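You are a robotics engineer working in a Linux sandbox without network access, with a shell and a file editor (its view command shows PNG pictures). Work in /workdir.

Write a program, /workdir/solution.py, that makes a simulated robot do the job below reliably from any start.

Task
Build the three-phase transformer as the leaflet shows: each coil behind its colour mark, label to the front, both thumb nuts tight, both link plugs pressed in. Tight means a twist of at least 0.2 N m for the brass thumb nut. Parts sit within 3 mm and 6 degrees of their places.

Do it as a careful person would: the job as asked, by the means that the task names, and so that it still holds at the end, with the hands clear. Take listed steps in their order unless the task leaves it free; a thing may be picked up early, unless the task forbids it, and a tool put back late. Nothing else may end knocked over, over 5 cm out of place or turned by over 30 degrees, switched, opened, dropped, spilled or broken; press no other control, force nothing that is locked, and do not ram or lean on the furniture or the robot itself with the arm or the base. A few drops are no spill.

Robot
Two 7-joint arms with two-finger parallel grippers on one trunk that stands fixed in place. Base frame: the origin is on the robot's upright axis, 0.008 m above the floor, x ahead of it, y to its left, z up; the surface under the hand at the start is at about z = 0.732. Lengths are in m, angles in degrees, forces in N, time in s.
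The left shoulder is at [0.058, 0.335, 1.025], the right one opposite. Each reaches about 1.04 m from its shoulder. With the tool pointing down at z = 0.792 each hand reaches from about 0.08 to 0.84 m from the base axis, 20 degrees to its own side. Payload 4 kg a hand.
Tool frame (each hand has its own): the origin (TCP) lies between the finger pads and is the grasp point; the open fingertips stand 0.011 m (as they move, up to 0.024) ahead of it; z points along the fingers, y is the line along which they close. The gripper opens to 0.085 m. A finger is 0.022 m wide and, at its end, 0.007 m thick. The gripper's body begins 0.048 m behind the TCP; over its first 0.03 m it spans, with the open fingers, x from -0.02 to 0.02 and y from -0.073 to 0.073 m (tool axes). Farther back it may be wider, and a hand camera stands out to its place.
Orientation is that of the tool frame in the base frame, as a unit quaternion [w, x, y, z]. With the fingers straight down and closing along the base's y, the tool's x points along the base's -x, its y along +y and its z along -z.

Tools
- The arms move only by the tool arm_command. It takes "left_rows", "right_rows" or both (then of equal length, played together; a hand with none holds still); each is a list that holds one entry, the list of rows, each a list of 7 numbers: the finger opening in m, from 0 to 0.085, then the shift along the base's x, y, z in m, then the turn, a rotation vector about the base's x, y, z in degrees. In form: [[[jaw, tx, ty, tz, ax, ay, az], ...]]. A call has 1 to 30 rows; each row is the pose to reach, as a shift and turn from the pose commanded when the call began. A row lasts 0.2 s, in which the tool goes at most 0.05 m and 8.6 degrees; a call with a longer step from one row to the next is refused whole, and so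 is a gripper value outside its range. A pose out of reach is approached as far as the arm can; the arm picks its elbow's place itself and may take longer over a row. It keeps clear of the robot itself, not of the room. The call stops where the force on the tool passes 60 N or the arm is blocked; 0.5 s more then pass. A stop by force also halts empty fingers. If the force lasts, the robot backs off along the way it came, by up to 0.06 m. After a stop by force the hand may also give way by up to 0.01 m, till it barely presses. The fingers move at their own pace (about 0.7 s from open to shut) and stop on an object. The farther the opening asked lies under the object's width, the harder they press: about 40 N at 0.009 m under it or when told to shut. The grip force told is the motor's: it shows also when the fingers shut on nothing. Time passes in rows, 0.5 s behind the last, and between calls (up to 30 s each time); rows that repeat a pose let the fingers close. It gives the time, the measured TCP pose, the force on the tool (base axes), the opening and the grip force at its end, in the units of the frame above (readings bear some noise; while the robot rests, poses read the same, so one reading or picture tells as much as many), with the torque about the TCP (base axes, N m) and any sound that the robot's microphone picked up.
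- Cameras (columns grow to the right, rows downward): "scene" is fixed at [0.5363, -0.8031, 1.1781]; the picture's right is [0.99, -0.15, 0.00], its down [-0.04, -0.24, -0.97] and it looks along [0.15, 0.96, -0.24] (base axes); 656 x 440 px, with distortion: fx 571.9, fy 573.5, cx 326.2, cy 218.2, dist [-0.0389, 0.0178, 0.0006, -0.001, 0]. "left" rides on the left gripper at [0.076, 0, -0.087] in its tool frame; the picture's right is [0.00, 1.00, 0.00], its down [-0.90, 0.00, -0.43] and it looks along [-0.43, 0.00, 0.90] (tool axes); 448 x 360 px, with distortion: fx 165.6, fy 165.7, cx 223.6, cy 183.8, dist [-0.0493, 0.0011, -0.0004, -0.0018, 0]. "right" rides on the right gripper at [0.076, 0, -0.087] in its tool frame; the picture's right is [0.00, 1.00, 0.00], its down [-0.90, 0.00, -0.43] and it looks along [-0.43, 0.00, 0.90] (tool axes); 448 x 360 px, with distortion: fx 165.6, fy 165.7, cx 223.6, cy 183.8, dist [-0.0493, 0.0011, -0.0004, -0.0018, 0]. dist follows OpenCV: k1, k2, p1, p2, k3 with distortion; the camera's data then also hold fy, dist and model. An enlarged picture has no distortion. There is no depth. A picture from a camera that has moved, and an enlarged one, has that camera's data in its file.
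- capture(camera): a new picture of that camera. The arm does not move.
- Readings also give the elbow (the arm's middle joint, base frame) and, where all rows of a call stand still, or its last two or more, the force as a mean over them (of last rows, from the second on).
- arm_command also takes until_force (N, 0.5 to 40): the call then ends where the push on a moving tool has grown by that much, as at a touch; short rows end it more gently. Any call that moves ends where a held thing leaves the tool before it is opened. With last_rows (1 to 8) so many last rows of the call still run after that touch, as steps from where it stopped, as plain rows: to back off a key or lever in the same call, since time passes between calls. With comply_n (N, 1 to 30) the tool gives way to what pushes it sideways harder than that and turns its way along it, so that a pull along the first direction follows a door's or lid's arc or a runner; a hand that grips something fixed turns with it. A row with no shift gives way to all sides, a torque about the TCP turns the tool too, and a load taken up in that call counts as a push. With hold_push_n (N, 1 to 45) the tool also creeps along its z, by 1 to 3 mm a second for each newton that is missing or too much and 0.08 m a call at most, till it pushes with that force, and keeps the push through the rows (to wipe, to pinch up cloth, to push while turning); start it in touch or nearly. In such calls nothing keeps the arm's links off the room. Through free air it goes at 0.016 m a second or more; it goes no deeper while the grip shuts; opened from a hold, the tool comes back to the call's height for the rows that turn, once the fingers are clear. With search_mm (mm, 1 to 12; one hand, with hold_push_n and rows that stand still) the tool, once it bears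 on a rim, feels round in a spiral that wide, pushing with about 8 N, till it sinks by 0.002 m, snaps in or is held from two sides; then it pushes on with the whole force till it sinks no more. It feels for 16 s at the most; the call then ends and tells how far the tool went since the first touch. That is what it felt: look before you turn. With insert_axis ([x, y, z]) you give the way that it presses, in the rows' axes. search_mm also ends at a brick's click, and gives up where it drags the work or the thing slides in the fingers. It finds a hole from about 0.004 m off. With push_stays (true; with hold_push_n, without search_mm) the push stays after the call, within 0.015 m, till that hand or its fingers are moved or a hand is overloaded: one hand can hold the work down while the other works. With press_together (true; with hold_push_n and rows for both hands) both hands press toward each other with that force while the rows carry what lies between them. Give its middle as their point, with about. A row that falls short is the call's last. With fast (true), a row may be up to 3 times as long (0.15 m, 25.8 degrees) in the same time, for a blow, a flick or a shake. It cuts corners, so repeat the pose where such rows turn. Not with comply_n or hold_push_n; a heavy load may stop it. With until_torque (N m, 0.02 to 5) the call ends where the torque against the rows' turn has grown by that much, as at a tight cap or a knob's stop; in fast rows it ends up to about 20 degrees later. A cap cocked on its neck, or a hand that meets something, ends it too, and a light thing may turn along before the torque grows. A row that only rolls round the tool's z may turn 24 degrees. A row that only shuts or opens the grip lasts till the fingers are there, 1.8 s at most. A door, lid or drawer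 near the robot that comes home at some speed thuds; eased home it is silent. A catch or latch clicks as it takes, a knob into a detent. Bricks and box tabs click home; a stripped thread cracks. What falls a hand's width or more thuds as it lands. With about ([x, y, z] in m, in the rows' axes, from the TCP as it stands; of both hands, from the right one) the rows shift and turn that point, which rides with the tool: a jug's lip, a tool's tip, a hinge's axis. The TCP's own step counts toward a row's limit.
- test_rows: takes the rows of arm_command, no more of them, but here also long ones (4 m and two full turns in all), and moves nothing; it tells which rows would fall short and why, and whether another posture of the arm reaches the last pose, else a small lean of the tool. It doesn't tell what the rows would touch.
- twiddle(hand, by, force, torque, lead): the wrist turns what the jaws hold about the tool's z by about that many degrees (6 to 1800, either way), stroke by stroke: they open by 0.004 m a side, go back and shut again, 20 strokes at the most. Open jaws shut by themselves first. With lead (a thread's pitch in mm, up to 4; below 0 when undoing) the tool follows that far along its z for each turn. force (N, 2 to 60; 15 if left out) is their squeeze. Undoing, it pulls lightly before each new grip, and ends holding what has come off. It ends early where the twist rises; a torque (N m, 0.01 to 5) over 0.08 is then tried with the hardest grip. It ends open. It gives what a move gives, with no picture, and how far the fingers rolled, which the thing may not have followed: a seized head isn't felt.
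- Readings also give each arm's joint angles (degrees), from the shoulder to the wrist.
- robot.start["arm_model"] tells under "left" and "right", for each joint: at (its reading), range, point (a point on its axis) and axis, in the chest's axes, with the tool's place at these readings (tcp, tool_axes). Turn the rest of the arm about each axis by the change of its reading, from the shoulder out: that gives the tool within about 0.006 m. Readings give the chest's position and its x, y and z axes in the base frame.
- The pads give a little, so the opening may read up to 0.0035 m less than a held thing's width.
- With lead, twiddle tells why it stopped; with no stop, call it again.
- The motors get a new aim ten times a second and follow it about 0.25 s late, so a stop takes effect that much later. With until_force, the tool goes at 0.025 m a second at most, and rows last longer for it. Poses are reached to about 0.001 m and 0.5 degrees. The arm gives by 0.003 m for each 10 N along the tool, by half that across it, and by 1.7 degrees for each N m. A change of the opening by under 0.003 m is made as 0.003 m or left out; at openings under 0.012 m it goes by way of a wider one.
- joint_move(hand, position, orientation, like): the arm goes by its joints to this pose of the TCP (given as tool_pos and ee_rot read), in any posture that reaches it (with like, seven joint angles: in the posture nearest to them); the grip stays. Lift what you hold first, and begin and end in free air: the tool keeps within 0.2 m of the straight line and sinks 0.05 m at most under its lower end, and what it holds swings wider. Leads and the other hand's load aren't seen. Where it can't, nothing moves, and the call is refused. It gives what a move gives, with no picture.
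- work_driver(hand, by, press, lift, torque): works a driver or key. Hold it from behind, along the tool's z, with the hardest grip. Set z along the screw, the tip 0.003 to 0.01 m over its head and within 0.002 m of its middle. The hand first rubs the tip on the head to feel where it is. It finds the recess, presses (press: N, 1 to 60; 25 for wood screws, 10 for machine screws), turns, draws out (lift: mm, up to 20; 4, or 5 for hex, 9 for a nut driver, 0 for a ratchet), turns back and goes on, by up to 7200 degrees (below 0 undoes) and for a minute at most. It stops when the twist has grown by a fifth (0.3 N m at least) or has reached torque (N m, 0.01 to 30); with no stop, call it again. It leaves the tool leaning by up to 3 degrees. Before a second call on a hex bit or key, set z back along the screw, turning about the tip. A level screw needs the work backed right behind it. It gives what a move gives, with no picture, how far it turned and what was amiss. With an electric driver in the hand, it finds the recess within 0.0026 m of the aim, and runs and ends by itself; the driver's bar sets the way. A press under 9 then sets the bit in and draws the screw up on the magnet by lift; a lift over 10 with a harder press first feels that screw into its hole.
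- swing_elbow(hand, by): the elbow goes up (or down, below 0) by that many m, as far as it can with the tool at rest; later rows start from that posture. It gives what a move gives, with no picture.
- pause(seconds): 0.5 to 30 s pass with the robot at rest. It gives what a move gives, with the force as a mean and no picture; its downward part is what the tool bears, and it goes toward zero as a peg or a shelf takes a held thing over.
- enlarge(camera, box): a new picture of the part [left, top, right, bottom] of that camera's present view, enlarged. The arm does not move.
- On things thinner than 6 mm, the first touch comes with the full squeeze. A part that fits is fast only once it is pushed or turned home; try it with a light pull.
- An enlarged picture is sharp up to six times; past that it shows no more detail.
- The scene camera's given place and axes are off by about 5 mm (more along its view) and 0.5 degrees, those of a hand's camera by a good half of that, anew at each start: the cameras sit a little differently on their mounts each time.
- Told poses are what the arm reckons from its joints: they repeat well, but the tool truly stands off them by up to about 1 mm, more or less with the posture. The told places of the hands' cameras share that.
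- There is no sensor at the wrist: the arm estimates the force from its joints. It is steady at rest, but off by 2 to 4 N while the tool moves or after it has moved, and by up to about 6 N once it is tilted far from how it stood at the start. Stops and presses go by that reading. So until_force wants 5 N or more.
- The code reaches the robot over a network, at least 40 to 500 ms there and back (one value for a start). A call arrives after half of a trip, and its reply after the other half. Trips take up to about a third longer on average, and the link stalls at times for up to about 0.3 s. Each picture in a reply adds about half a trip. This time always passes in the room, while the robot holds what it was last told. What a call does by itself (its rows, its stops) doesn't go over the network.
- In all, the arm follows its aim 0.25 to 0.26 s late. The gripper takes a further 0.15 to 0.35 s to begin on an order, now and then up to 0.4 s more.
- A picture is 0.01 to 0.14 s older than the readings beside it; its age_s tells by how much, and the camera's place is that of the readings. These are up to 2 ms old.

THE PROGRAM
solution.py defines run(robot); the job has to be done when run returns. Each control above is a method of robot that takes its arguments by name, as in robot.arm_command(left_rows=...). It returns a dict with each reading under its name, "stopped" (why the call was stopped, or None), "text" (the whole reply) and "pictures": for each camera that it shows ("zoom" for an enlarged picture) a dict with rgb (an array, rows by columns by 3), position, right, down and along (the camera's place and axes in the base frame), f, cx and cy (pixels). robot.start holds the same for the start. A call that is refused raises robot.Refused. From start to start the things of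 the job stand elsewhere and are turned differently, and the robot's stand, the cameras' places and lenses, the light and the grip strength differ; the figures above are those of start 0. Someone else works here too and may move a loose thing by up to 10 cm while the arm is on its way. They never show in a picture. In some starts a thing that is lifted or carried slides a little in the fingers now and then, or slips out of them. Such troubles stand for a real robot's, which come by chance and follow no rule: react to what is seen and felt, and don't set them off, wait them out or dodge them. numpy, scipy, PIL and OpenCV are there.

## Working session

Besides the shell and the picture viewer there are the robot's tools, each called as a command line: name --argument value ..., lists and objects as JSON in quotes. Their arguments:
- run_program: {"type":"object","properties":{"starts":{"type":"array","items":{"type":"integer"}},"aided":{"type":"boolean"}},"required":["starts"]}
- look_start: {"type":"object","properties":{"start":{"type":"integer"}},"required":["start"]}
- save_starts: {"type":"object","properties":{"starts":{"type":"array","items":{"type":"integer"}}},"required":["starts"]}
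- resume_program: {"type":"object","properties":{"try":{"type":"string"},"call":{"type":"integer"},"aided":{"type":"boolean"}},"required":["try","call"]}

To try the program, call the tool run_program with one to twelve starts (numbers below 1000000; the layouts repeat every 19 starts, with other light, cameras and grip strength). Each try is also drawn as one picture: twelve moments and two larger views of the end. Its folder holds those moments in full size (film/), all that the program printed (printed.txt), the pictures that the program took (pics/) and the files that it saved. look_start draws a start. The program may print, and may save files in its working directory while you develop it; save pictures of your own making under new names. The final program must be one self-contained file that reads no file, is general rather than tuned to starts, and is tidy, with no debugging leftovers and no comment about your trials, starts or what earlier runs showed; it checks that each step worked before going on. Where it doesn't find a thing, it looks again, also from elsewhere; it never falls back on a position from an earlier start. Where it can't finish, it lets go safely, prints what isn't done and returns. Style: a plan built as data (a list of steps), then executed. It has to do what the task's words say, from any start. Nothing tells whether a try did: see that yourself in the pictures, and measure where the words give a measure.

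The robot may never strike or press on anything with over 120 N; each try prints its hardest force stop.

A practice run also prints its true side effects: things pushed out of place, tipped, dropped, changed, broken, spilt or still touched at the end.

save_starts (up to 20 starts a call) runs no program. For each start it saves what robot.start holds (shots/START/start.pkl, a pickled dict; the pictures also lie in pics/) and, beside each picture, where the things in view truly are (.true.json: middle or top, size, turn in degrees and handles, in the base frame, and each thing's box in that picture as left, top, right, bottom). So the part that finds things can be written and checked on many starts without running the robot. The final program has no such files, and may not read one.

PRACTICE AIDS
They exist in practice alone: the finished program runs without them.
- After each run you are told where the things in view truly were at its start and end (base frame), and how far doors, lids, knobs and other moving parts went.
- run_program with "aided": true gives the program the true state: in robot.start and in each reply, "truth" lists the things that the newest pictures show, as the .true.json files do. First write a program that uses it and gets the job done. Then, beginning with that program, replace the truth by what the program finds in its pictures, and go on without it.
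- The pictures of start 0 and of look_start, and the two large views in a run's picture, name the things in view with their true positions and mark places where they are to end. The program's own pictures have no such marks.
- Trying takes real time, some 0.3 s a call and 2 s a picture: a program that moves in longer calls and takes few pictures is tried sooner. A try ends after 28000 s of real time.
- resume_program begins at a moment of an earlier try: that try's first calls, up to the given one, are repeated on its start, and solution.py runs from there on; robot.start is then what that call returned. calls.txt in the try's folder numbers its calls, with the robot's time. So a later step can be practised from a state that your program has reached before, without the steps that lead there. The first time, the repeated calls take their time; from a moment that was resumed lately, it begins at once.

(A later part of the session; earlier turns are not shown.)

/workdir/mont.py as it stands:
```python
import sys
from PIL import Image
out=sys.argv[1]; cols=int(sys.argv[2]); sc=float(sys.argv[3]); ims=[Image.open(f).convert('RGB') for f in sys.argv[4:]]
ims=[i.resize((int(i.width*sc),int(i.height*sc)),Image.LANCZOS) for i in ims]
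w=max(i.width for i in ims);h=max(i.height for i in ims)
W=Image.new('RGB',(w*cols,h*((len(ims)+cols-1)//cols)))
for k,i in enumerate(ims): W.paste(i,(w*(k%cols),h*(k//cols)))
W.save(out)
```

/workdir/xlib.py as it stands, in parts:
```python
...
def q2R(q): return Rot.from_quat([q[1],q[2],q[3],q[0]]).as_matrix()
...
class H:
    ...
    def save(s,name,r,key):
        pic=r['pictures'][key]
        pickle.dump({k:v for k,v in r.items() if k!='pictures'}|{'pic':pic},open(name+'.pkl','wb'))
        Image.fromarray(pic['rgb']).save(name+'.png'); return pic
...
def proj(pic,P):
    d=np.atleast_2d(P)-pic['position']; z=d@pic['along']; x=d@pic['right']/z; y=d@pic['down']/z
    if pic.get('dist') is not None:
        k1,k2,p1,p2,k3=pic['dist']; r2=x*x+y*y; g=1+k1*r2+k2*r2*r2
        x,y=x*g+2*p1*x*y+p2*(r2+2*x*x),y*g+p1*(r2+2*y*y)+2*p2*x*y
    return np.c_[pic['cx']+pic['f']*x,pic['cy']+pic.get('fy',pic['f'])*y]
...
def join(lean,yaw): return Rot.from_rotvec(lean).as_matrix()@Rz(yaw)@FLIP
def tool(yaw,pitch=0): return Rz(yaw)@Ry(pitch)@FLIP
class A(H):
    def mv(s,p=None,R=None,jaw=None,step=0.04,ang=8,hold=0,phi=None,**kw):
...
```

run_program --starts '[13]' --aided true

```text
start 13: the program ran to its end; ended at 111 s after 78 calls; force stops 0; side effects: none; picture: runs/004_start13/film.png
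truly, at the start (base frame, m): yellow coil middle [0.587, 0.461, 0.763], turned -79.0 degrees; green coil middle [0.726, 0.49, 0.763], turned -77.0 degrees; red coil middle [0.508, 0.463, 0.763], turned -93.0 degrees; iron yoke middle [0.389, 0.419, 0.749], turned -38.0 degrees; clamp bar middle [0.726, 0.331, 0.745], turned -63.0 degrees; brass thumb nut middle [0.758, 0.108, 0.745], turned -107.0 degrees; link plug middle [0.551, 0.06, 0.764], turned -85.0 degrees; brass thumb nut middle [0.678, 0.01, 0.745], turned -81.0 degrees; link plug middle [0.601, 0.064, 0.764], turned -85.0 degrees; blue plug-in relay middle [0.563, -0.183, 0.758], turned -77.0 degrees; orange plug-in relay middle [0.635, -0.177, 0.758], turned -95.0 degrees; transformer base middle [0.584, 0.248, 0.805], turned -85.0 degrees; orange plug-in relay middle [0.557, -0.119, 0.758], turned -91.0 degrees; fuse cartridge middle [0.707, -0.17, 0.762], turned -85.0 degrees
truly, at the end (base frame, m): yellow coil middle [0.587, 0.461, 0.763], turned -79.0 degrees; green coil middle [0.726, 0.49, 0.763], turned -77.0 degrees; red coil middle [0.508, 0.463, 0.763], turned -93.0 degrees; iron yoke middle [0.389, 0.419, 0.749], turned -38.0 degrees; clamp bar middle [0.726, 0.331, 0.745], turned -63.0 degrees; brass thumb nut middle [0.758, 0.108, 0.745], turned -107.0 degrees; link plug middle [0.551, 0.06, 0.764], turned -85.0 degrees; brass thumb nut middle [0.678, 0.01, 0.745], turned -81.0 degrees; link plug middle [0.601, 0.064, 0.764], turned -85.0 degrees; transformer base middle [0.584, 0.248, 0.805], turned -85.0 degrees; blue plug-in relay middle [0.563, -0.183, 0.758], turned -77.0 degrees; orange plug-in relay middle [0.635, -0.177, 0.758], turned -95.0 degrees; orange plug-in relay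 middle [0.557, -0.119, 0.758], turned -91.0 degrees; fuse cartridge middle [0.707, -0.17, 0.762], turned -85.0 degrees
F [-1.1, -0.1, -0.3] M [-0.08, -0.17, -0.07] w 0.085 0.1 J [14.4, 81.1, -4.3, 4.8, 4.0, 94.3, 85.4]
 t 51.1 cmd [0.7344 0.0994 0.8247] pos [0.7345, 0.0986, 0.8241] rerr [ 0.1  -0.13  0.  ] F [0.9, 0.1, 0.5] M [0.01, 0.14, 0.0] w 0.085 0.0 J [39.8, 54.3, 15.6, 78.9, 41.6, 28.7, 93.0]
 t 59.1 cmd [0.722  0.3388 0.9091] pos [0.7223, 0.339, 0.909] rerr [ 0.1  -0.06 -0.09] F [-0.5, 0.9, 0.9] M [-0.16, -0.05, -0.07] w 0.085 0.0 J [1.7, 56.3, 7.9, 41.0, -6.5, 83.0, 66.7]
 t 63.9 cmd [0.7182 0.327  0.9091] pos [0.718, 0.3263, 0.9093] rerr [-0.08 -0.14  0.29] F [0.8, 1.4, -0.1] M [-0.22, 0.32, -0.08] w 0.085 0.0 J [8.2, 56.1, 24.9, 43.6, -20.7, 83.2, -18.6]
 t 70.5 cmd [0.4786 0.463  0.8569] pos [0.4795, 0.4632, 0.8568] rerr [-0.23  0.    0.  ] F [0.1, -1.3, 1.3] M [0.09, 0.06, -0.15] w 0.085 0.0 J [-3.8, 31.5, 20.5, 104.2, -14.8, 46.9, 31.7]
 t 75.0 cmd [0.508 0.488 0.867] pos [0.5083, 0.4885, 0.8671] rerr [0.   0.4  0.23] F [0.2, -1.4, 0.5] M [0.04, 0.01, -0.02] w 0.085 0.0 J [-17.8, 47.3, 30.9, 83.0, -43.3, 83.0, -29.3]
 t 79.1 cmd [0.4766 0.4744 0.8645] pos [0.4768, 0.4743, 0.8643] rerr [ 0.44 -0.18 -0.25] F [0.4, -1.1, 0.3] M [0.28, 0.08, 0.0] w 0.085 0.1 J [-11.2, 29.9, 37.9, 129.2, -85.5, 48.3, -43.3]
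 t 87.3 cmd [0.3701 0.3965 0.8369] pos [0.3703, 0.3967, 0.8378] rerr [-0.1   0.21  0.16] F [-0.5, 0.4, -0.4] M [-0.14, -0.06, 0.11] w 0.085 0.2 J [8.9, 22.9, 27.4, 127.8, -19.0, 33.4, -17.5]
 t 91.1 cmd [0.388  0.4208 0.8417] pos [0.3879, 0.421, 0.8408] rerr [0.15 0.1  0.05] F [0.6, 0.8, 0.7] M [-0.21, 0.21, -0.09] w 0.085 0.1 J [-9.8, 26.8, 31.5, 126.9, -50.2, 45.5, -40.2]
 t 96.9 cmd [0.5  0.35 0.98] pos [0.5007, 0.3502, 0.9801] rerr [0.26 0.01 0.01] F [-1.7, 0.7, -1.9] M [-0.14, -0.15, -0.06] w 0.085 0.0 J [14.9, 22.1, 24.8, 93.1, -9.7, 66.9, -46.6]
 t 101.6 cmd [0.5  0.35 0.98] pos [0.4999, 0.3494, 0.9797] rerr [ 0.11 -0.03  0.02] F [-0.1, 0.1, 0.2] M [-0.16, 0.06, -0.01] w 0.085 0.0 J [2.0, 21.2, 6.5, 92.8, -2.5, 66.1, 36.4]
 t 104.1 cmd [0.5  0.35 0.98] pos [0.5007, 0.3506, 0.9798] rerr [0.14 0.08 0.02] F [-0.4, -0.1, 0.2] M [-0.17, 0.04, -0.01] w 0.0605 0.1 J [1.9, 21.3, 6.5, 92.7, -2.5, 66.2, 36.5]
 t 106.5 cmd [0.5  0.35 0.98] pos [0.4996, 0.3498, 0.9807] rerr [ 0.11 -0.03  0.02] F [0.5, 0.1, 0.2] M [-0.12, 0.13, -0.09] w 0.0351 0.0 J [2.0, 21.1, 6.5, 92.8, -2.5, 66.2, 36.4]
 t 108.9 cmd [0.5  0.35 0.98] pos [0.4998, 0.3498, 0.9797] rerr [ 0.11 -0.03  0.02] F [0.2, -0.1, 0.3] M [-0.11, 0.06, -0.11] w 0.0 35.3 J [2.0, 21.2, 6.5, 92.9, -2.5, 66.1, 36.4]
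```

save_starts --starts '[19,29,36,1013]'

```text
shots/19: start.pkl, pics/000_scene.true.json, pics/000_right.true.json, pics/000_left.true.json
shots/29: start.pkl, pics/000_scene.true.json, pics/000_right.true.json, pics/000_left.true.json
shots/36: start.pkl, pics/000_scene.true.json, pics/000_right.true.json, pics/000_left.true.json
shots/1013: start.pkl, pics/000_scene.true.json, pics/000_right.true.json, pics/000_left.true.json
```

```bash
cd /workdir; head -12 runs/004_start13/printed.txt | cut -c1-260; python3 - <<'E'
import pickle,json
for s in [0,19,10,29,17,36,6,1013]:
    d=pickle.load(open(f'shots/{s}/start.pkl','rb'))
    seen={}
    for c in ['scene','left','right']:
        for t in json.load(open(f'shots/{s}/pics/000_{c}.true.json'))['things']:
            seen[(t['name'],tuple(t['centre']))]=t
    p=d['pictures']['left']
    print(s,d['left_tool_pos'],d['pictures']['scene']['position'],p['f'],p['cx'],p['cy'],p['dist'],'; '.join(f"{k[0]} {list(k[1])} y{t['yaw']:.0f} t{t['tilt']}" for k,t in sorted(seen.items()) if any(w in k[0] for w in ['green coil','clamp bar','link'])))
E
python3 mont.py tmp/a.png 4 1.1 runs/004_start13/b{0,1,3}{,s,l,r}.png;  python3 mont.py tmp/b.png 4 1.1 runs/004_start13/{plug?,nut?,bar0,bar0a,bar1a,coil?,yoke1}.png
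```

```text
 t 4.2 cmd [0.584  0.2393 0.9511] pos [0.5845, 0.2388, 0.9511] rerr [ 0.16 -0.   -0.16] F [-1.1, 0.0, -0.6] M [-0.27, -0.03, -0.08] w 0.085 0.2 J [22.9, 35.3, 23.0, 76.8, -13.6, 70.6, -89.1]
 t 9.7 cmd [0.5753 0.248  0.9511] pos [0.575, 0.2479, 0.9512] rerr [0.11 0.34 0.  ] F [-0.2, -1.9, 0.2] M [0.28, 0.1, -0.14] w 0.085 0.1 J [9.5, 33.3, 1.0, 78.4, -0.5, 68.7, -8.5]
 t 15.2 cmd [0.584  0.2567 0.9511] pos [0.584, 0.2568, 0.9504] rerr [-0.    0.16  0.16] F [0.9, -1.4, 0.4] M [0.16, 0.08, -0.03] w 0.085 0.0 J [-4.0, 36.1, -20.9, 76.2, 12.9, 70.2, 72.3]
 t 20.7 cmd [0.514  0.2225 0.9335] pos [0.5136, 0.2224, 0.9342] rerr [-0.11  0.33 -0.22] F [0.4, 2.0, 0.6] M [-0.22, 0.13, -0.14] w 0.085 0.0 J [8.4, 19.4, -23.7, 117.0, 54.6, 37.4, 88.1]
 t 25.3 cmd [0.5896 0.2547 0.9511] pos [0.5899, 0.2555, 0.951] rerr [ 0.26 -0.01  0.16] F [1.3, -1.0, -0.1] M [-0.09, 0.19, 0.09] w 0.085 0.1 J [-7.8, 38.2, -29.1, 74.7, 18.7, 71.7, 108.0]
 t 32.8 cmd [0.6099 0.0747 0.8179] pos [0.6092, 0.0739, 0.8167] rerr [0.34 0.06 0.15] F [0.0, 0.2, -0.9] M [-0.01, 0.01, -0.07] w 0.085 0.0 J [10.8, 56.7, -31.6, 66.3, 29.2, 64.7, 117.0]
 t 36.4 cmd [0.5503 0.0576 0.8397] pos [0.55, 0.057, 0.8398] rerr [-0.18 -0.16 -0.42] F [0.7, 1.0, 0.8] M [-0.12, 0.2, -0.24] w 0.085 0.0 J [59.4, 40.4, 19.5, 111.4, 74.2, 20.8, 54.5]
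 t 40.9 cmd [0.575  0.0657 0.8435] pos [0.5753, 0.0659, 0.8434] rerr [-0.21  0.23  0.12] F [0.7, 0.8, -0.6] M [-0.09, 0.16, 0.04] w 0.085 0.1 J [36.5, 55.6, 2.5, 58.4, 14.3, 78.2, 50.7]
left hand out of reach, approached as far as the arm can row 4 (row 4: joint 4 at its end (1 is at the shoulder); short by 0.017 m and 2.0 degrees)
 t 47.0 cmd [0.7645 0.1446 0.8029] pos [0.7641, 0.145, 0.8037] rerr [-0.22  0.26 -0.14] F [-1.1, -0.1, -0.3] M [-0.08, -0.17, -0.07] w 0.085 0.1 J [14.4, 81.1, -4.3, 4.8, 4.0, 94.3, 85.4]
 t 51.1 cmd [0.7344 0.0994 0.8247] pos [0.7345, 0.0986, 0.8241] rerr [ 0.1  -0.13  0.  ] F [0.9, 0.1, 0.5] M [0.01, 0.14, 0.0] w 0.085 0.0 J [39.8, 54.3, 15.6, 78.9, 41.6, 28.7, 93.0]
 t 59.1 cmd [0.722  0.3388 0.9091] pos [0.7223, 0.339, 0.909] rerr [ 0.1  -0.06 -0.09] F [-0.5, 0.9, 0.9] M [-0.16, -0.05, -0.07] w 0.085 0.0 J [1.7, 56.3, 7.9, 41.0, -6.5, 83.0, 66.7]
0 [0.3339, 0.5167, 1.0807] [ 0.5363 -0.8031  1.1781] 165.6 223.6 183.8 [-0.0493  0.0011 -0.0004 -0.0018  0.    ] clamp bar [0.696, 0.732, 0.74] y-168 t0; green coil [0.857, 0.495, 0.758] y-74 t0; link plug [0.714, 0.174, 0.747] y113 t90; link plug [0.744, 0.187, 0.759] y-78 t0
19 [0.3526, 0.4718, 1.008] [ 0.4823 -0.4939  1.0902] 165.6 223.6 183.8 [-0.0493  0.0011 -0.0004 -0.0018  0.    ] clamp bar [0.598, 0.712, 0.749] y-168 t0; green coil [0.759, 0.474, 0.767] y-74 t0; link plug [0.616, 0.154, 0.756] y113 t90; link plug [0.646, 0.167, 0.768] y-78 t0
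10 [0.4713, 0.2719, 1.0602] [ 0.0678 -0.6669  1.0842] 165.6 223.6 183.8 [-0.0493  0.0011 -0.0004 -0.0018  0.    ] clamp bar [0.834, 0.011, 0.757] y-120 t0; green coil [0.843, 0.172, 0.776] y-106 t0; link plug [0.589, -0.093, 0.776] y-104 t0; link plug [0.672, -0.115, 0.758] y-100 t70
29 [0.4677, 0.2764, 1.0318] [ 0.0985 -0.6771  1.1612] 165.6 223.6 183.8 [-0.0493  0.0011 -0.0004 -0.0018  0.    ] clamp bar [0.834, 0.011, 0.743] y-120 t0; green coil [0.843, 0.172, 0.761] y-106 t0; link plug [0.589, -0.093, 0.762] y-104 t0; link plug [0.672, -0.115, 0.744] y-100 t70
17 [0.4807, 0.2539, 1.0494] [ 0.142  -0.8707  1.1915] 165.6 223.6 183.8 [-0.0493  0.0011 -0.0004 -0.0018  0.    ] clamp bar [0.835, 0.021, 0.757] y-99 t0; green coil [0.86, 0.212, 0.776] y-60 t0; link plug [0.602, -0.045, 0.776] y-101 t0; link plug [0.651, -0.055, 0.776] y-101 t0
36 [0.47, 0.273, 1.015] [ 0.1601 -0.8172  1.3566] 165.6 223.6 183.8 [-0.0493  0.0011 -0.0004 -0.0018  0.    ] clamp bar [0.835, 0.021, 0.741] y-99 t0; green coil [0.86, 0.212, 0.76] y-60 t0; link plug [0.602, -0.045, 0.76] y-101 t0; link plug [0.651, -0.055, 0.76] y-101 t0
6 [0.4416, 0.4455, 1.076] [ 0.382  -0.6012  1.0748] 165.6 223.6 183.8 [-0.0493  0.0011 -0.0004 -0.0018  0.    ] clamp bar [0.742, 0.209, 0.747] y63 t0; green coil [0.748, 0.409, 0.766] y-119 t0; link plug [0.535, 0.027, 0.766] y-88 t0; link plug [0.585, 0.028, 0.766] y-88 t0
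1013 [0.4141, 0.3513, 1.1038] [0.4312 0.8957 1.2881] 165.6 223.6 183.8 [-0.0493  0.0011 -0.0004 -0.0018  0.    ] clamp bar [0.742, 0.209, 0.755] y63 t0; green coil [0.748, 0.409, 0.774] y-119 t0; link plug [0.535, 0.027, 0.774] y-88 t0; link plug [0.585, 0.028, 0.774] y-88 t0
```

View /workdir/tmp/a.png

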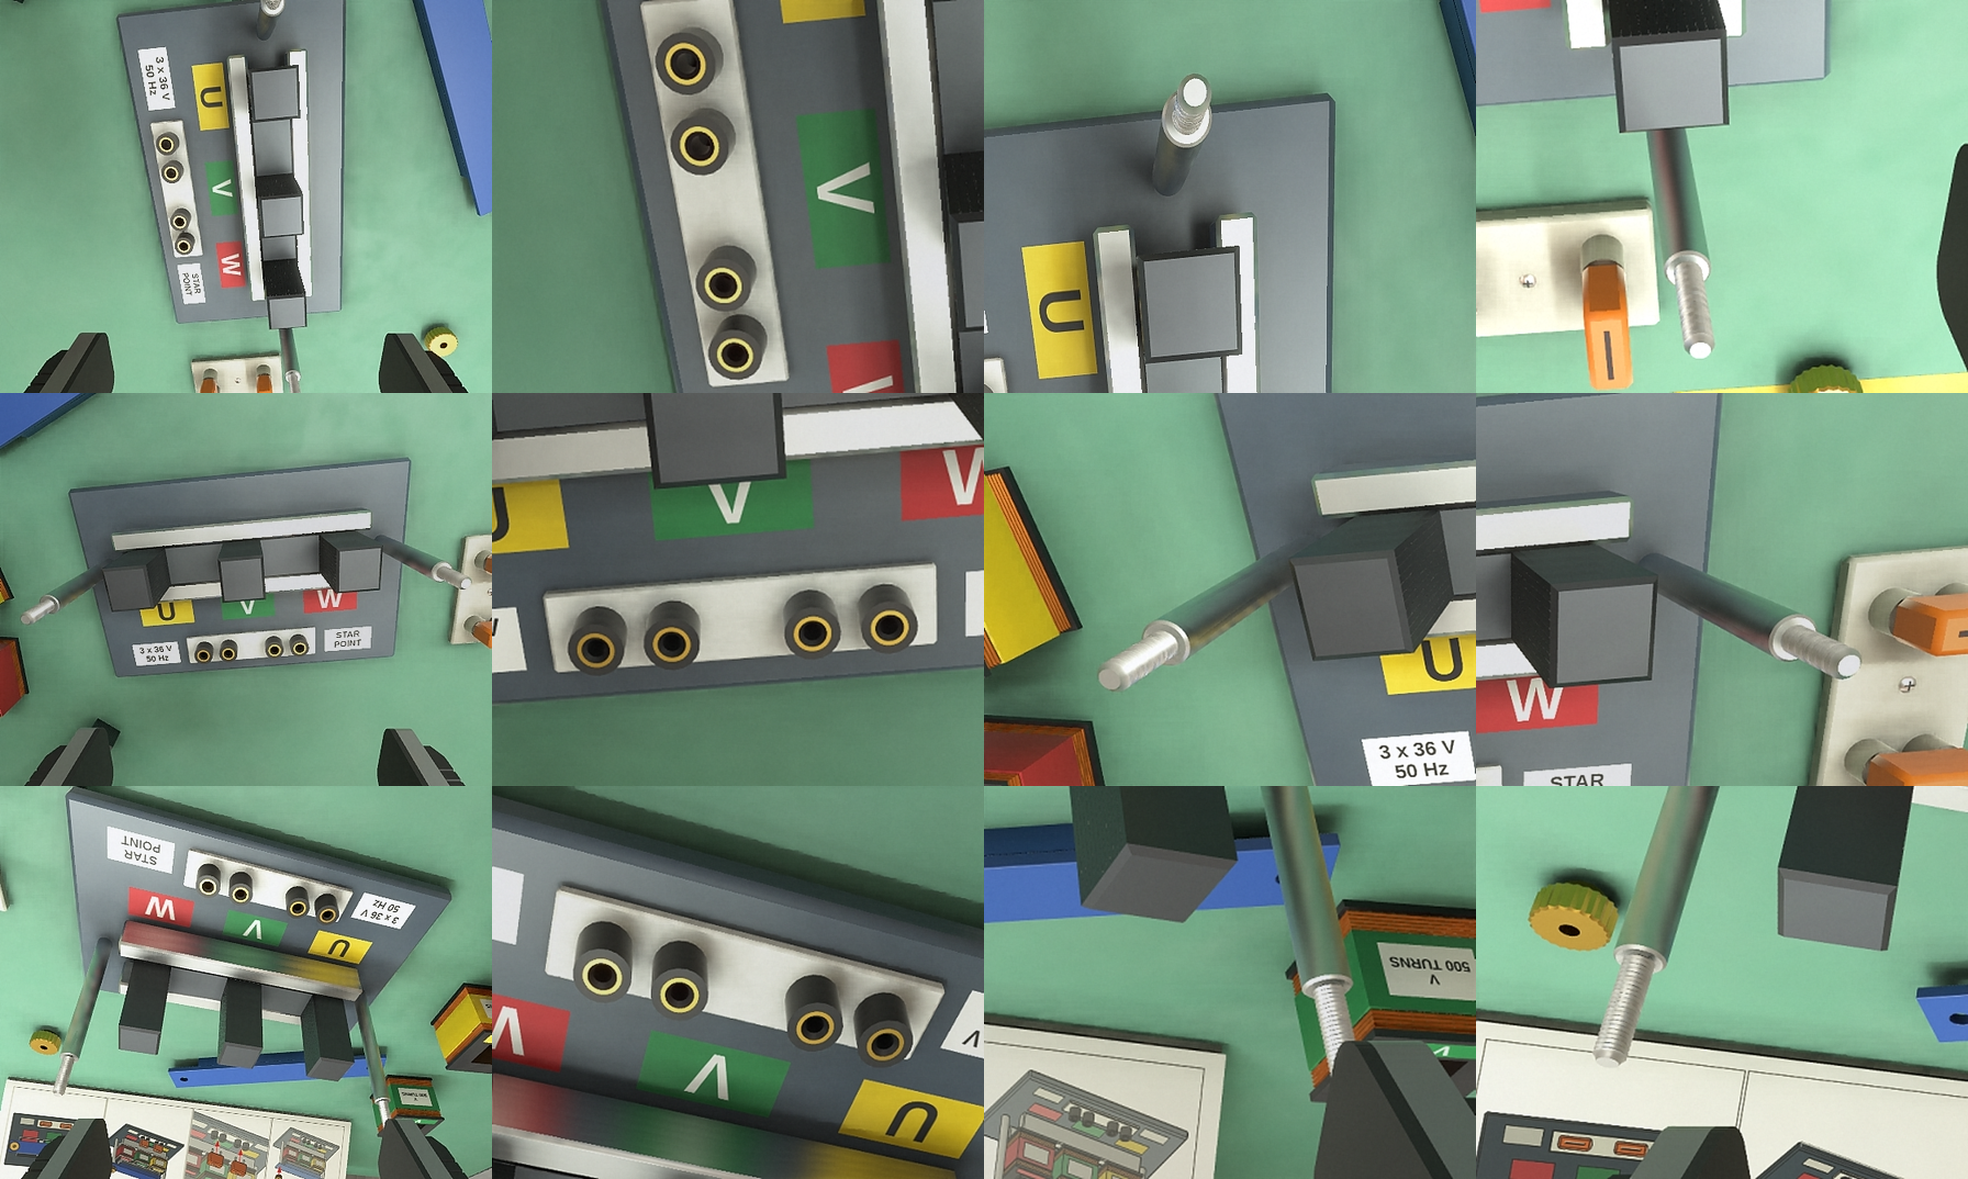

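View /workdir/tmp/b.png

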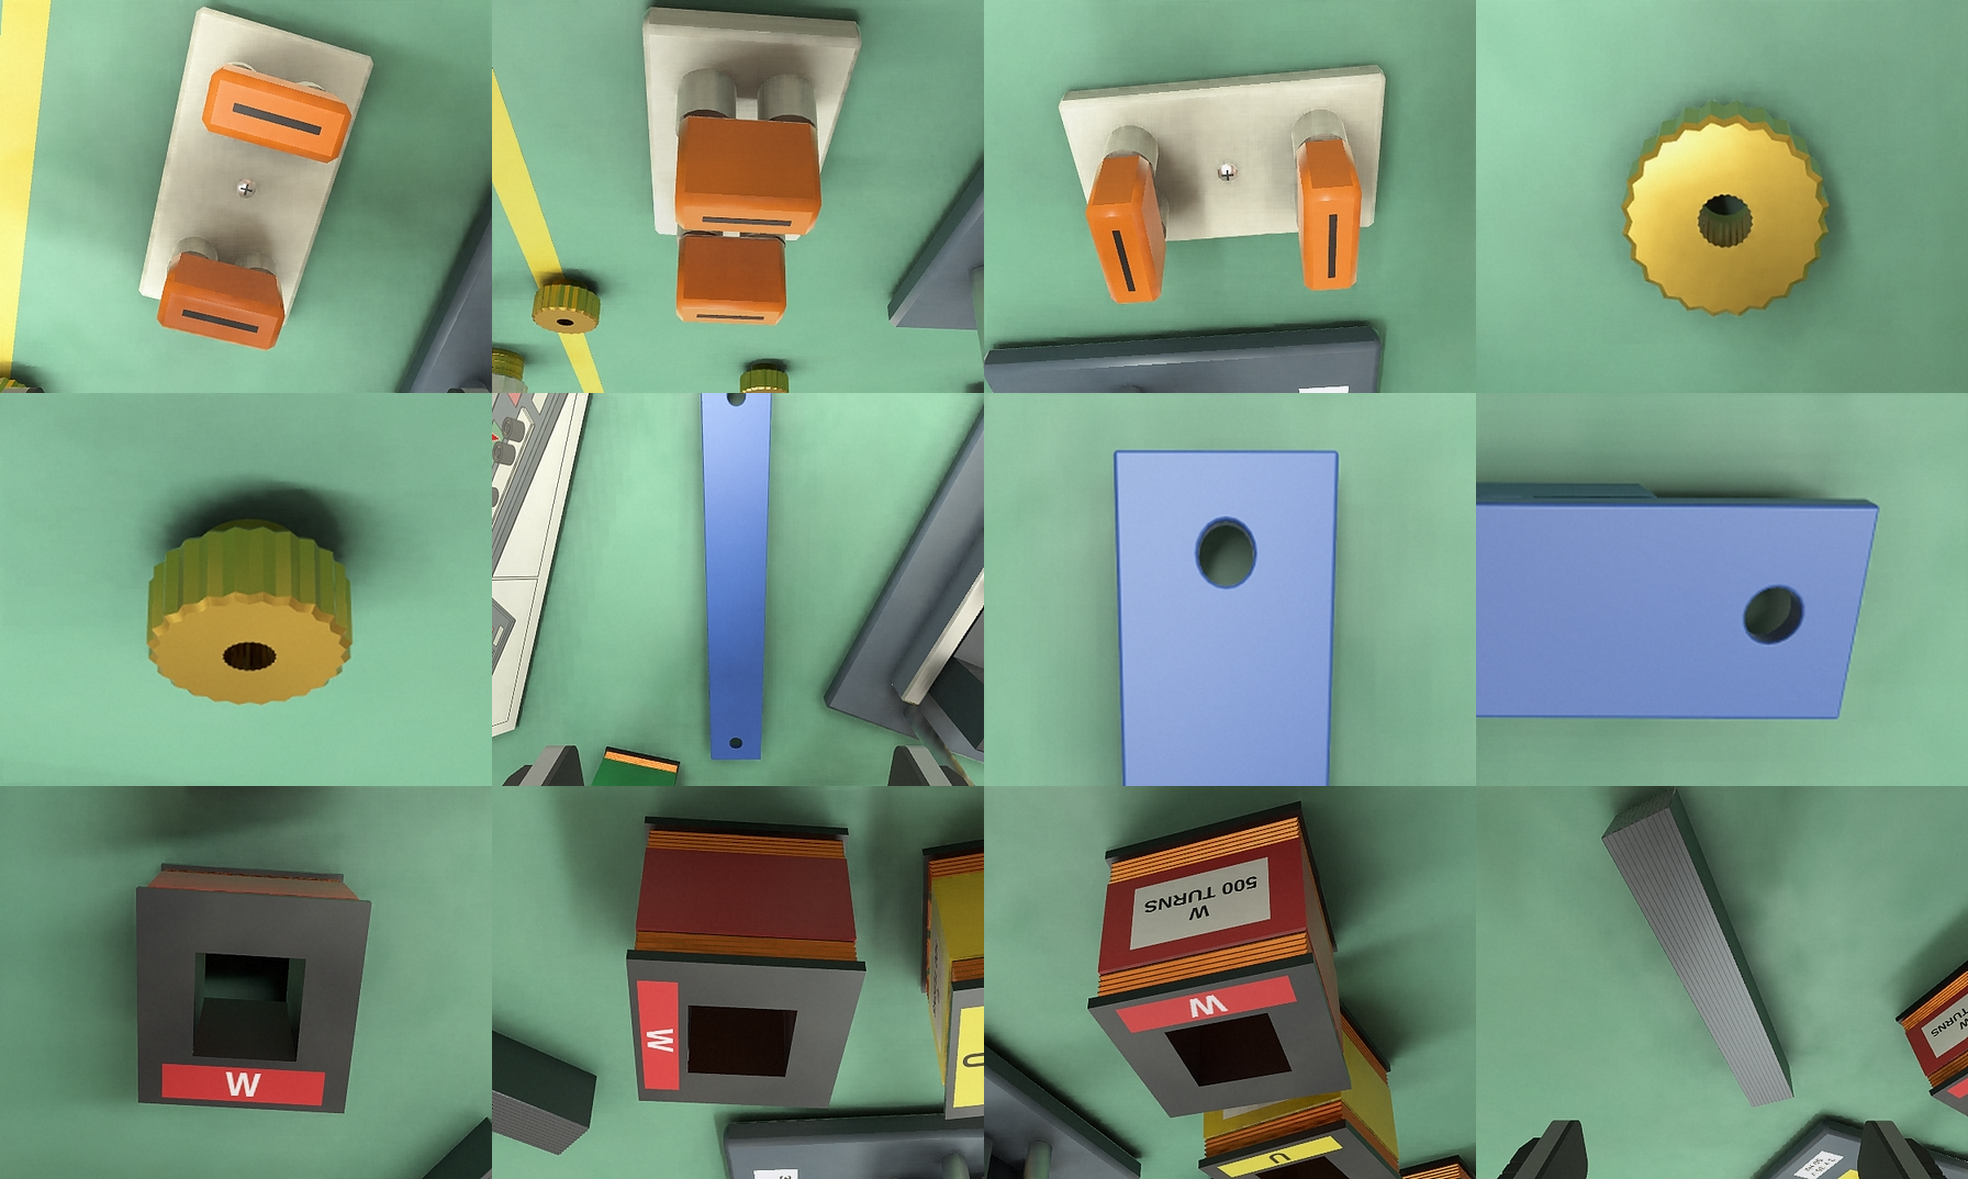

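```bash
cd /workdir; ls runs/004_start13/g*.png; python3 - <<'E'
import pickle,numpy as np,cv2
from xlib import *
# rectified views in the tool plane with a 1 cm grid
out=[]
for nm,ax in [('g90_85',0),('g0_85',1),('g0_60',1),('g0_35',1),('g0_0',1)]:
    d=pickle.load(open(f'runs/004_start13/{nm}.pkl','rb')); pic=d['pic']; R=q2R(d['left_ee_rot']); p=np.array(d['left_tool_pos'])
    s=0.0004; a,z=np.meshgrid(np.arange(-0.08,0.08 if ax else 0.12,s),np.arange(-0.19,0.04,s))
    P=p+a.reshape(-1,1)*R[:,ax]+z.reshape(-1,1)*R[:,2]
    uv=proj(pic,P).reshape(*a.shape,2).astype(np.float32)
    im=cv2.remap(pic['rgb'],uv[...,0],uv[...,1],cv2.INTER_LINEAR); im=(255*(im/255.)**0.6).astype(np.uint8)
    for i in range(0,im.shape[1],25): im[::3,i]=(255,0,0) if i==200 else (0,0,255)
    for i in range(0,im.shape[0],25): im[i,::3]=(255,0,0) if i==475 else (0,0,255)
    out.append(im)
Image.fromarray(np.hstack(out)).save('tmp/a.png')
E
python3 mont.py tmp/b.png 4 1 runs/004_start13/f_*.png
cat xlib.py > solution.py; cat >> solution.py <<'E'
def run(robot):
    L=A(robot,'left')
    L.mv([0.45,0.25,0.80],tool(0),jaw=0.0)
    def rel(rows,tag,**kw):
        p0=np.array(L.last['left_tool_pos']); t0=L.last['time']
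        L.last=robot.arm_command(left_rows=[[[0.0,*r,0,0,0] for r in rows]],**kw)
        print(tag,np.round((np.array(L.last['left_tool_pos'])-p0-rows[-1])*1e3,1),L.last['left_tool_pos'],L.last['left_ee_rot'],L.last['left_contact_force'],round(L.last['time']-t0,1),L.last['stopped'])
    for i in range(4): rel([[0,0,0]],'zero')
    for i in range(8): rel([[0,0,-0.002]],'z2')
    for i in range(6): rel([[0.0003,0,0]],'x.3')
    for i in range(4): rel([[0,0,0.002]]*4,'z2hold')
    for i in range(6): rel([[0,0,0.01*(-1)**i],[0,0,0.02*(-1)**i]],'z20')
    for i in range(4): rel([[0,0,-0.002]],'z2uf',until_force=8)
    for i in range(3): print(robot.pause(seconds=0.5)['left_tool_pos'])
    rel([[0,0,-0.002*(i+1)] for i in range(15)],'touch',until_force=6); print(L.last['text'])
    for i in range(3): rel([[0,0,0]]*3,'zero')
    for i in range(5): rel([[0,0,-0.001]]*3,'push')
    for i in range(8): rel([[0,0,0.001]]*3,'back')
    rel([[0,0,0]]*5,'hold',hold_push_n=10); print(L.last['text'])
    rel([[0,0,0]]*3,'zero')
    rel([[0,0,0.03]],'up')
E
```

```text
runs/004_start13/g0_0.png
runs/004_start13/g0_35.png
runs/004_start13/g0_60.png
runs/004_start13/g0_85.png
runs/004_start13/g90_85.pngTraceback (most recent call last):
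  File "<stdin>", line 6, in <module>
KeyError: 'left_ee_rot'
```

View /workdir/tmp/a.png

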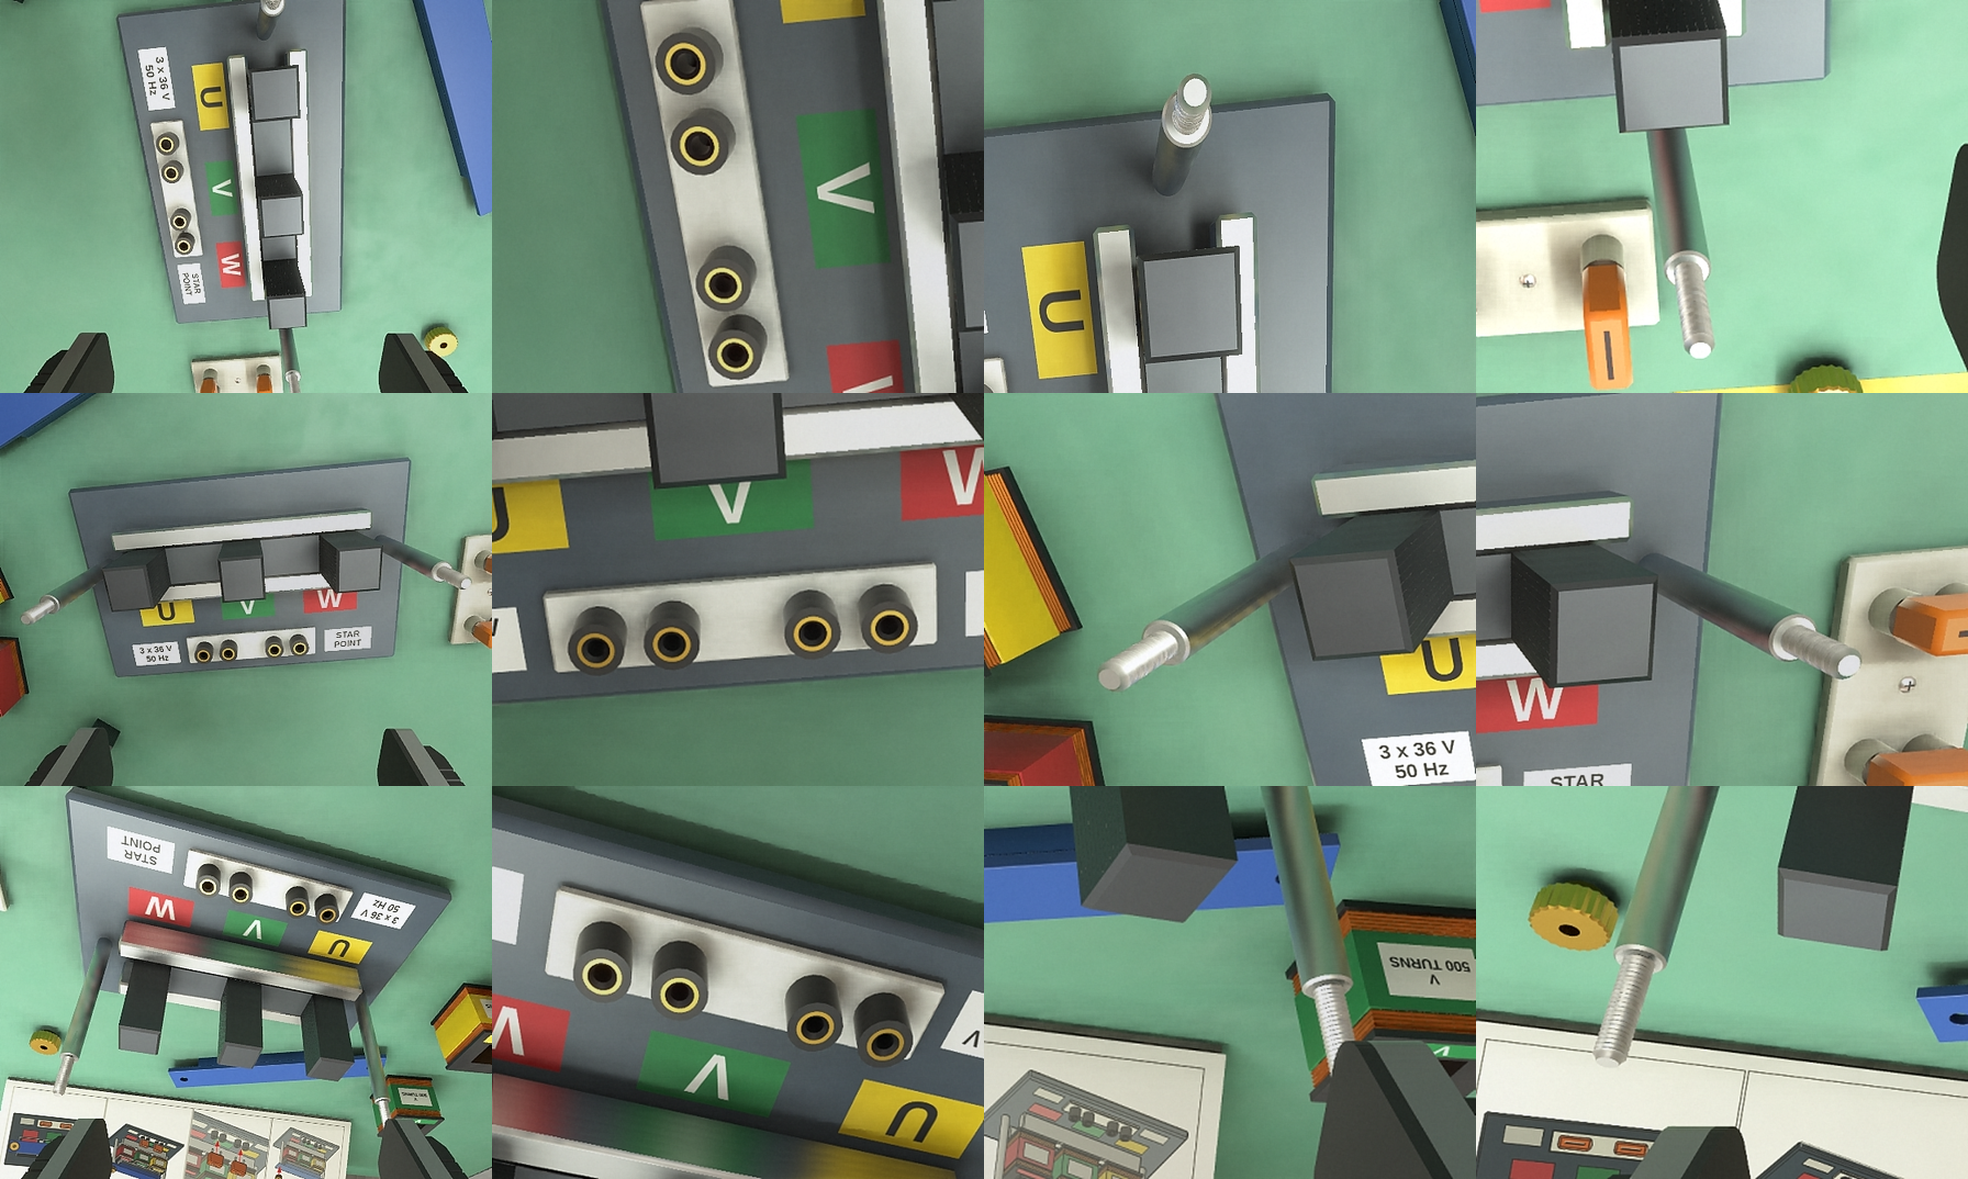

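View /workdir/tmp/b.png

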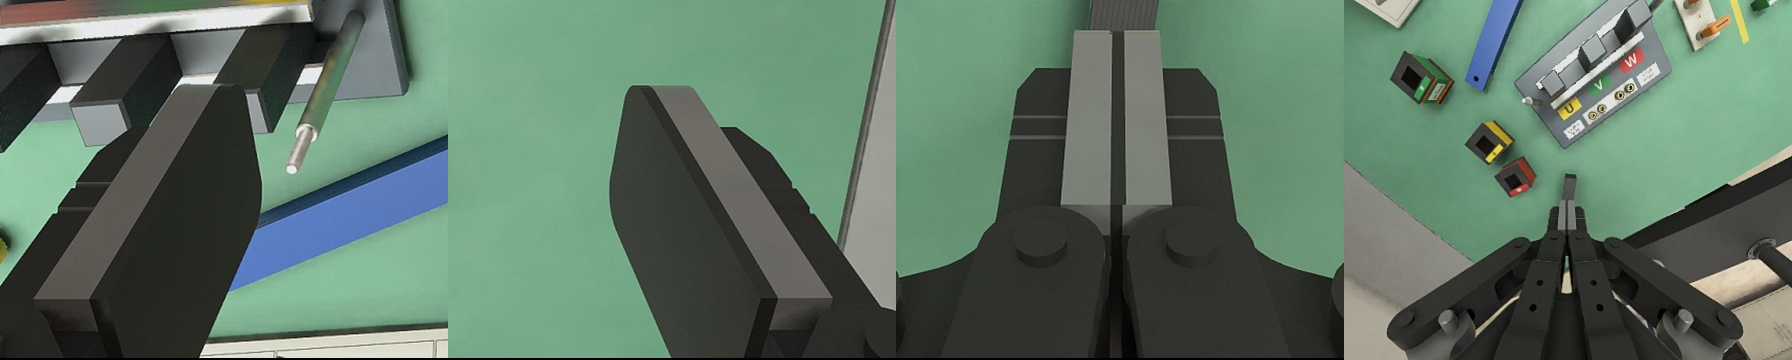

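run_program --starts '[13]' --aided true

```text
start 13: the program ran to its end; ended at 77 s after 57 calls; force stops 0; side effects: none; picture: runs/006_start13/film.png
truly, at the start (base frame, m): yellow coil middle [0.587, 0.461, 0.763], turned -79.0 degrees; green coil middle [0.726, 0.49, 0.763], turned -77.0 degrees; red coil middle [0.508, 0.463, 0.763], turned -93.0 degrees; iron yoke middle [0.389, 0.419, 0.749], turned -38.0 degrees; clamp bar middle [0.726, 0.331, 0.745], turned -63.0 degrees; brass thumb nut middle [0.758, 0.108, 0.745], turned -107.0 degrees; link plug middle [0.551, 0.06, 0.764], turned -85.0 degrees; brass thumb nut middle [0.678, 0.01, 0.745], turned -81.0 degrees; link plug middle [0.601, 0.064, 0.764], turned -85.0 degrees; blue plug-in relay middle [0.563, -0.183, 0.758], turned -77.0 degrees; orange plug-in relay middle [0.635, -0.177, 0.758], turned -95.0 degrees; transformer base middle [0.584, 0.248, 0.805], turned -85.0 degrees; orange plug-in relay middle [0.557, -0.119, 0.758], turned -91.0 degrees; fuse cartridge middle [0.707, -0.17, 0.762], turned -85.0 degrees
truly, at the end (base frame, m): yellow coil middle [0.587, 0.461, 0.763], turned -79.0 degrees; green coil middle [0.726, 0.49, 0.763], turned -77.0 degrees; red coil middle [0.508, 0.463, 0.763], turned -93.0 degrees; iron yoke middle [0.389, 0.419, 0.749], turned -38.0 degrees; clamp bar middle [0.726, 0.331, 0.745], turned -63.0 degrees; brass thumb nut middle [0.758, 0.108, 0.745], turned -107.0 degrees; link plug middle [0.551, 0.06, 0.764], turned -85.0 degrees; brass thumb nut middle [0.678, 0.01, 0.745], turned -81.0 degrees; link plug middle [0.601, 0.064, 0.764], turned -85.0 degrees; transformer base middle [0.584, 0.248, 0.805],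 turned -85.0 degrees; green terminal block middle [0.551, -0.054, 0.752], turned -79.0 degrees; orange terminal block middle [0.623, -0.047, 0.752], turned -92.0 degrees; fuse cartridge middle [0.696, -0.043, 0.762], turned -85.0 degrees; orange plug-in relay middle [0.557, -0.119, 0.758], turned -91.0 degrees; blue plug-in relay middle [0.563, -0.183, 0.758], turned -77.0 degrees; blue plug-in relay middle [0.629, -0.113, 0.758], turned -80.0 degrees
.003, 1.0, 0.003, -0.002] [-0.3, -0.3, -0.1] 1.4 None
push [-0.1 -0.1  0.9] [0.4518, 0.2506, 0.7613] [0.003, 1.0, 0.003, -0.002] [-0.8, -0.1, 2.3] 1.4 None
push [0. 0. 1.] [0.4518, 0.2506, 0.7613] [0.003, 1.0, 0.003, -0.001] [-1.5, 0.0, 4.6] 1.5 None
push [0. 0. 1.] [0.4518, 0.2506, 0.7613] [0.002, 1.0, 0.003, -0.001] [-2.0, 0.2, 6.9] 1.4 None
push [0. 0. 1.] [0.4518, 0.2506, 0.7613] [0.002, 1.0, 0.003, -0.001] [-2.5, 0.3, 9.2] 1.4 None
push [0. 0. 1.] [0.4518, 0.2506, 0.7613] [0.002, 1.0, 0.003, -0.001] [-3.0, 0.4, 11.4] 1.4 None
back [ 0.  0. -1.] [0.4518, 0.2506, 0.7613] [0.002, 1.0, 0.003, -0.001] [-2.5, 0.2, 9.1] 1.4 None
back [ 0.  0. -1.] [0.4518, 0.2506, 0.7613] [0.002, 1.0, 0.003, -0.001] [-2.0, 0.1, 6.9] 1.4 None
back [ 0.  0. -1.] [0.4518, 0.2506, 0.7613] [0.003, 1.0, 0.003, -0.001] [-1.5, 0.0, 4.6] 1.4 None
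back [ 0.1  0.  -1. ] [0.4519, 0.2506, 0.7613] [0.003, 1.0, 0.003, -0.002] [-0.9, -0.2, 2.6] 1.4 None
back [-0.1  0.  -0.9] [0.4518, 0.2506, 0.7614] [0.003, 1.0, 0.003, -0.002] [-0.4, -0.3, 0.0] 1.4 None
back [ 0.3 -0.1  0. ] [0.4521, 0.2505, 0.7624] [0.003, 1.0, 0.003, -0.002] [-0.2, -0.4, -0.6] 1.4 None
back [-0.2  0.   0. ] [0.4519, 0.2505, 0.7634] [0.003, 1.0, 0.003, -0.002] [-0.4, -0.5, -1.0] 1.4 None
back [ 0.2 -0.2  0.1] [0.4521, 0.2503, 0.7645] [0.003, 1.0, 0.003, -0.002] [-0.5, -0.6, -1.4] 1.4 None
hold [-0.1 -0.2 -3.3] [0.452, 0.2501, 0.7612] [0.002, 1.0, 0.003, -0.001] [-2.4, -0.1, 8.4] 1.8 None
time: 74.1
left_tool_pos: [0.452, 0.2501, 0.7612]
left_ee_rot: [0.002, 1.0, 0.003, -0.001]
left_contact_force: [-2.4, -0.1, 8.4]
left_mean force: [-2.35, -0.22, 8.38]
left_moment: [-0.01, 0.03, 0.02]
left_grip_width: 0.0
left_grip_force: 25.8
left_joint angles: [11.6, 38.6, 0.8, 115.4, -1.8, 26.0, -9.7]
left_elbow: [0.319, 0.282, 1.3529]
right_tool_pos: [0.5099, -0.4818, 1.019]
right_ee_rot: [0.0, 0.0, 1.0, 0.0]
right_contact_force: [0.6, -1.2, -0.4]
right_mean force: [0.59, -1.14, -0.39]
right_moment: [0.11, -0.05, 0.09]
right_grip_width: 0.085
right_grip_force: 0.1
right_joint angles: [11.6, 28.8, 49.3, 82.1, -21.9, 79.0, -141.7]
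right_elbow: [0.264, -0.296, 1.391]
left joints allow a turn about the tool's z of: [250.0, -230.0]
chest position: [-0.0003, -0.0001, 1.0247]
chest axes: [[1.0, 0.0, 0.0002], [0.0, 1.0, 0.0001], [-0.0002, -0.0001, 1.0]]
zero [0. 0. 0.] [0.452, 0.2501, 0.7612] [0.002, 1.0, 0.003, -0.001] [-2.4, -0.2, 8.4] 1.5 None
up [-0.4  0.4 -4.2] [0.4516, 0.2505, 0.787] [0.003, 1.0, 0.003, -0.001] [0.4, -1.2, -1.5] 1.0 None
```

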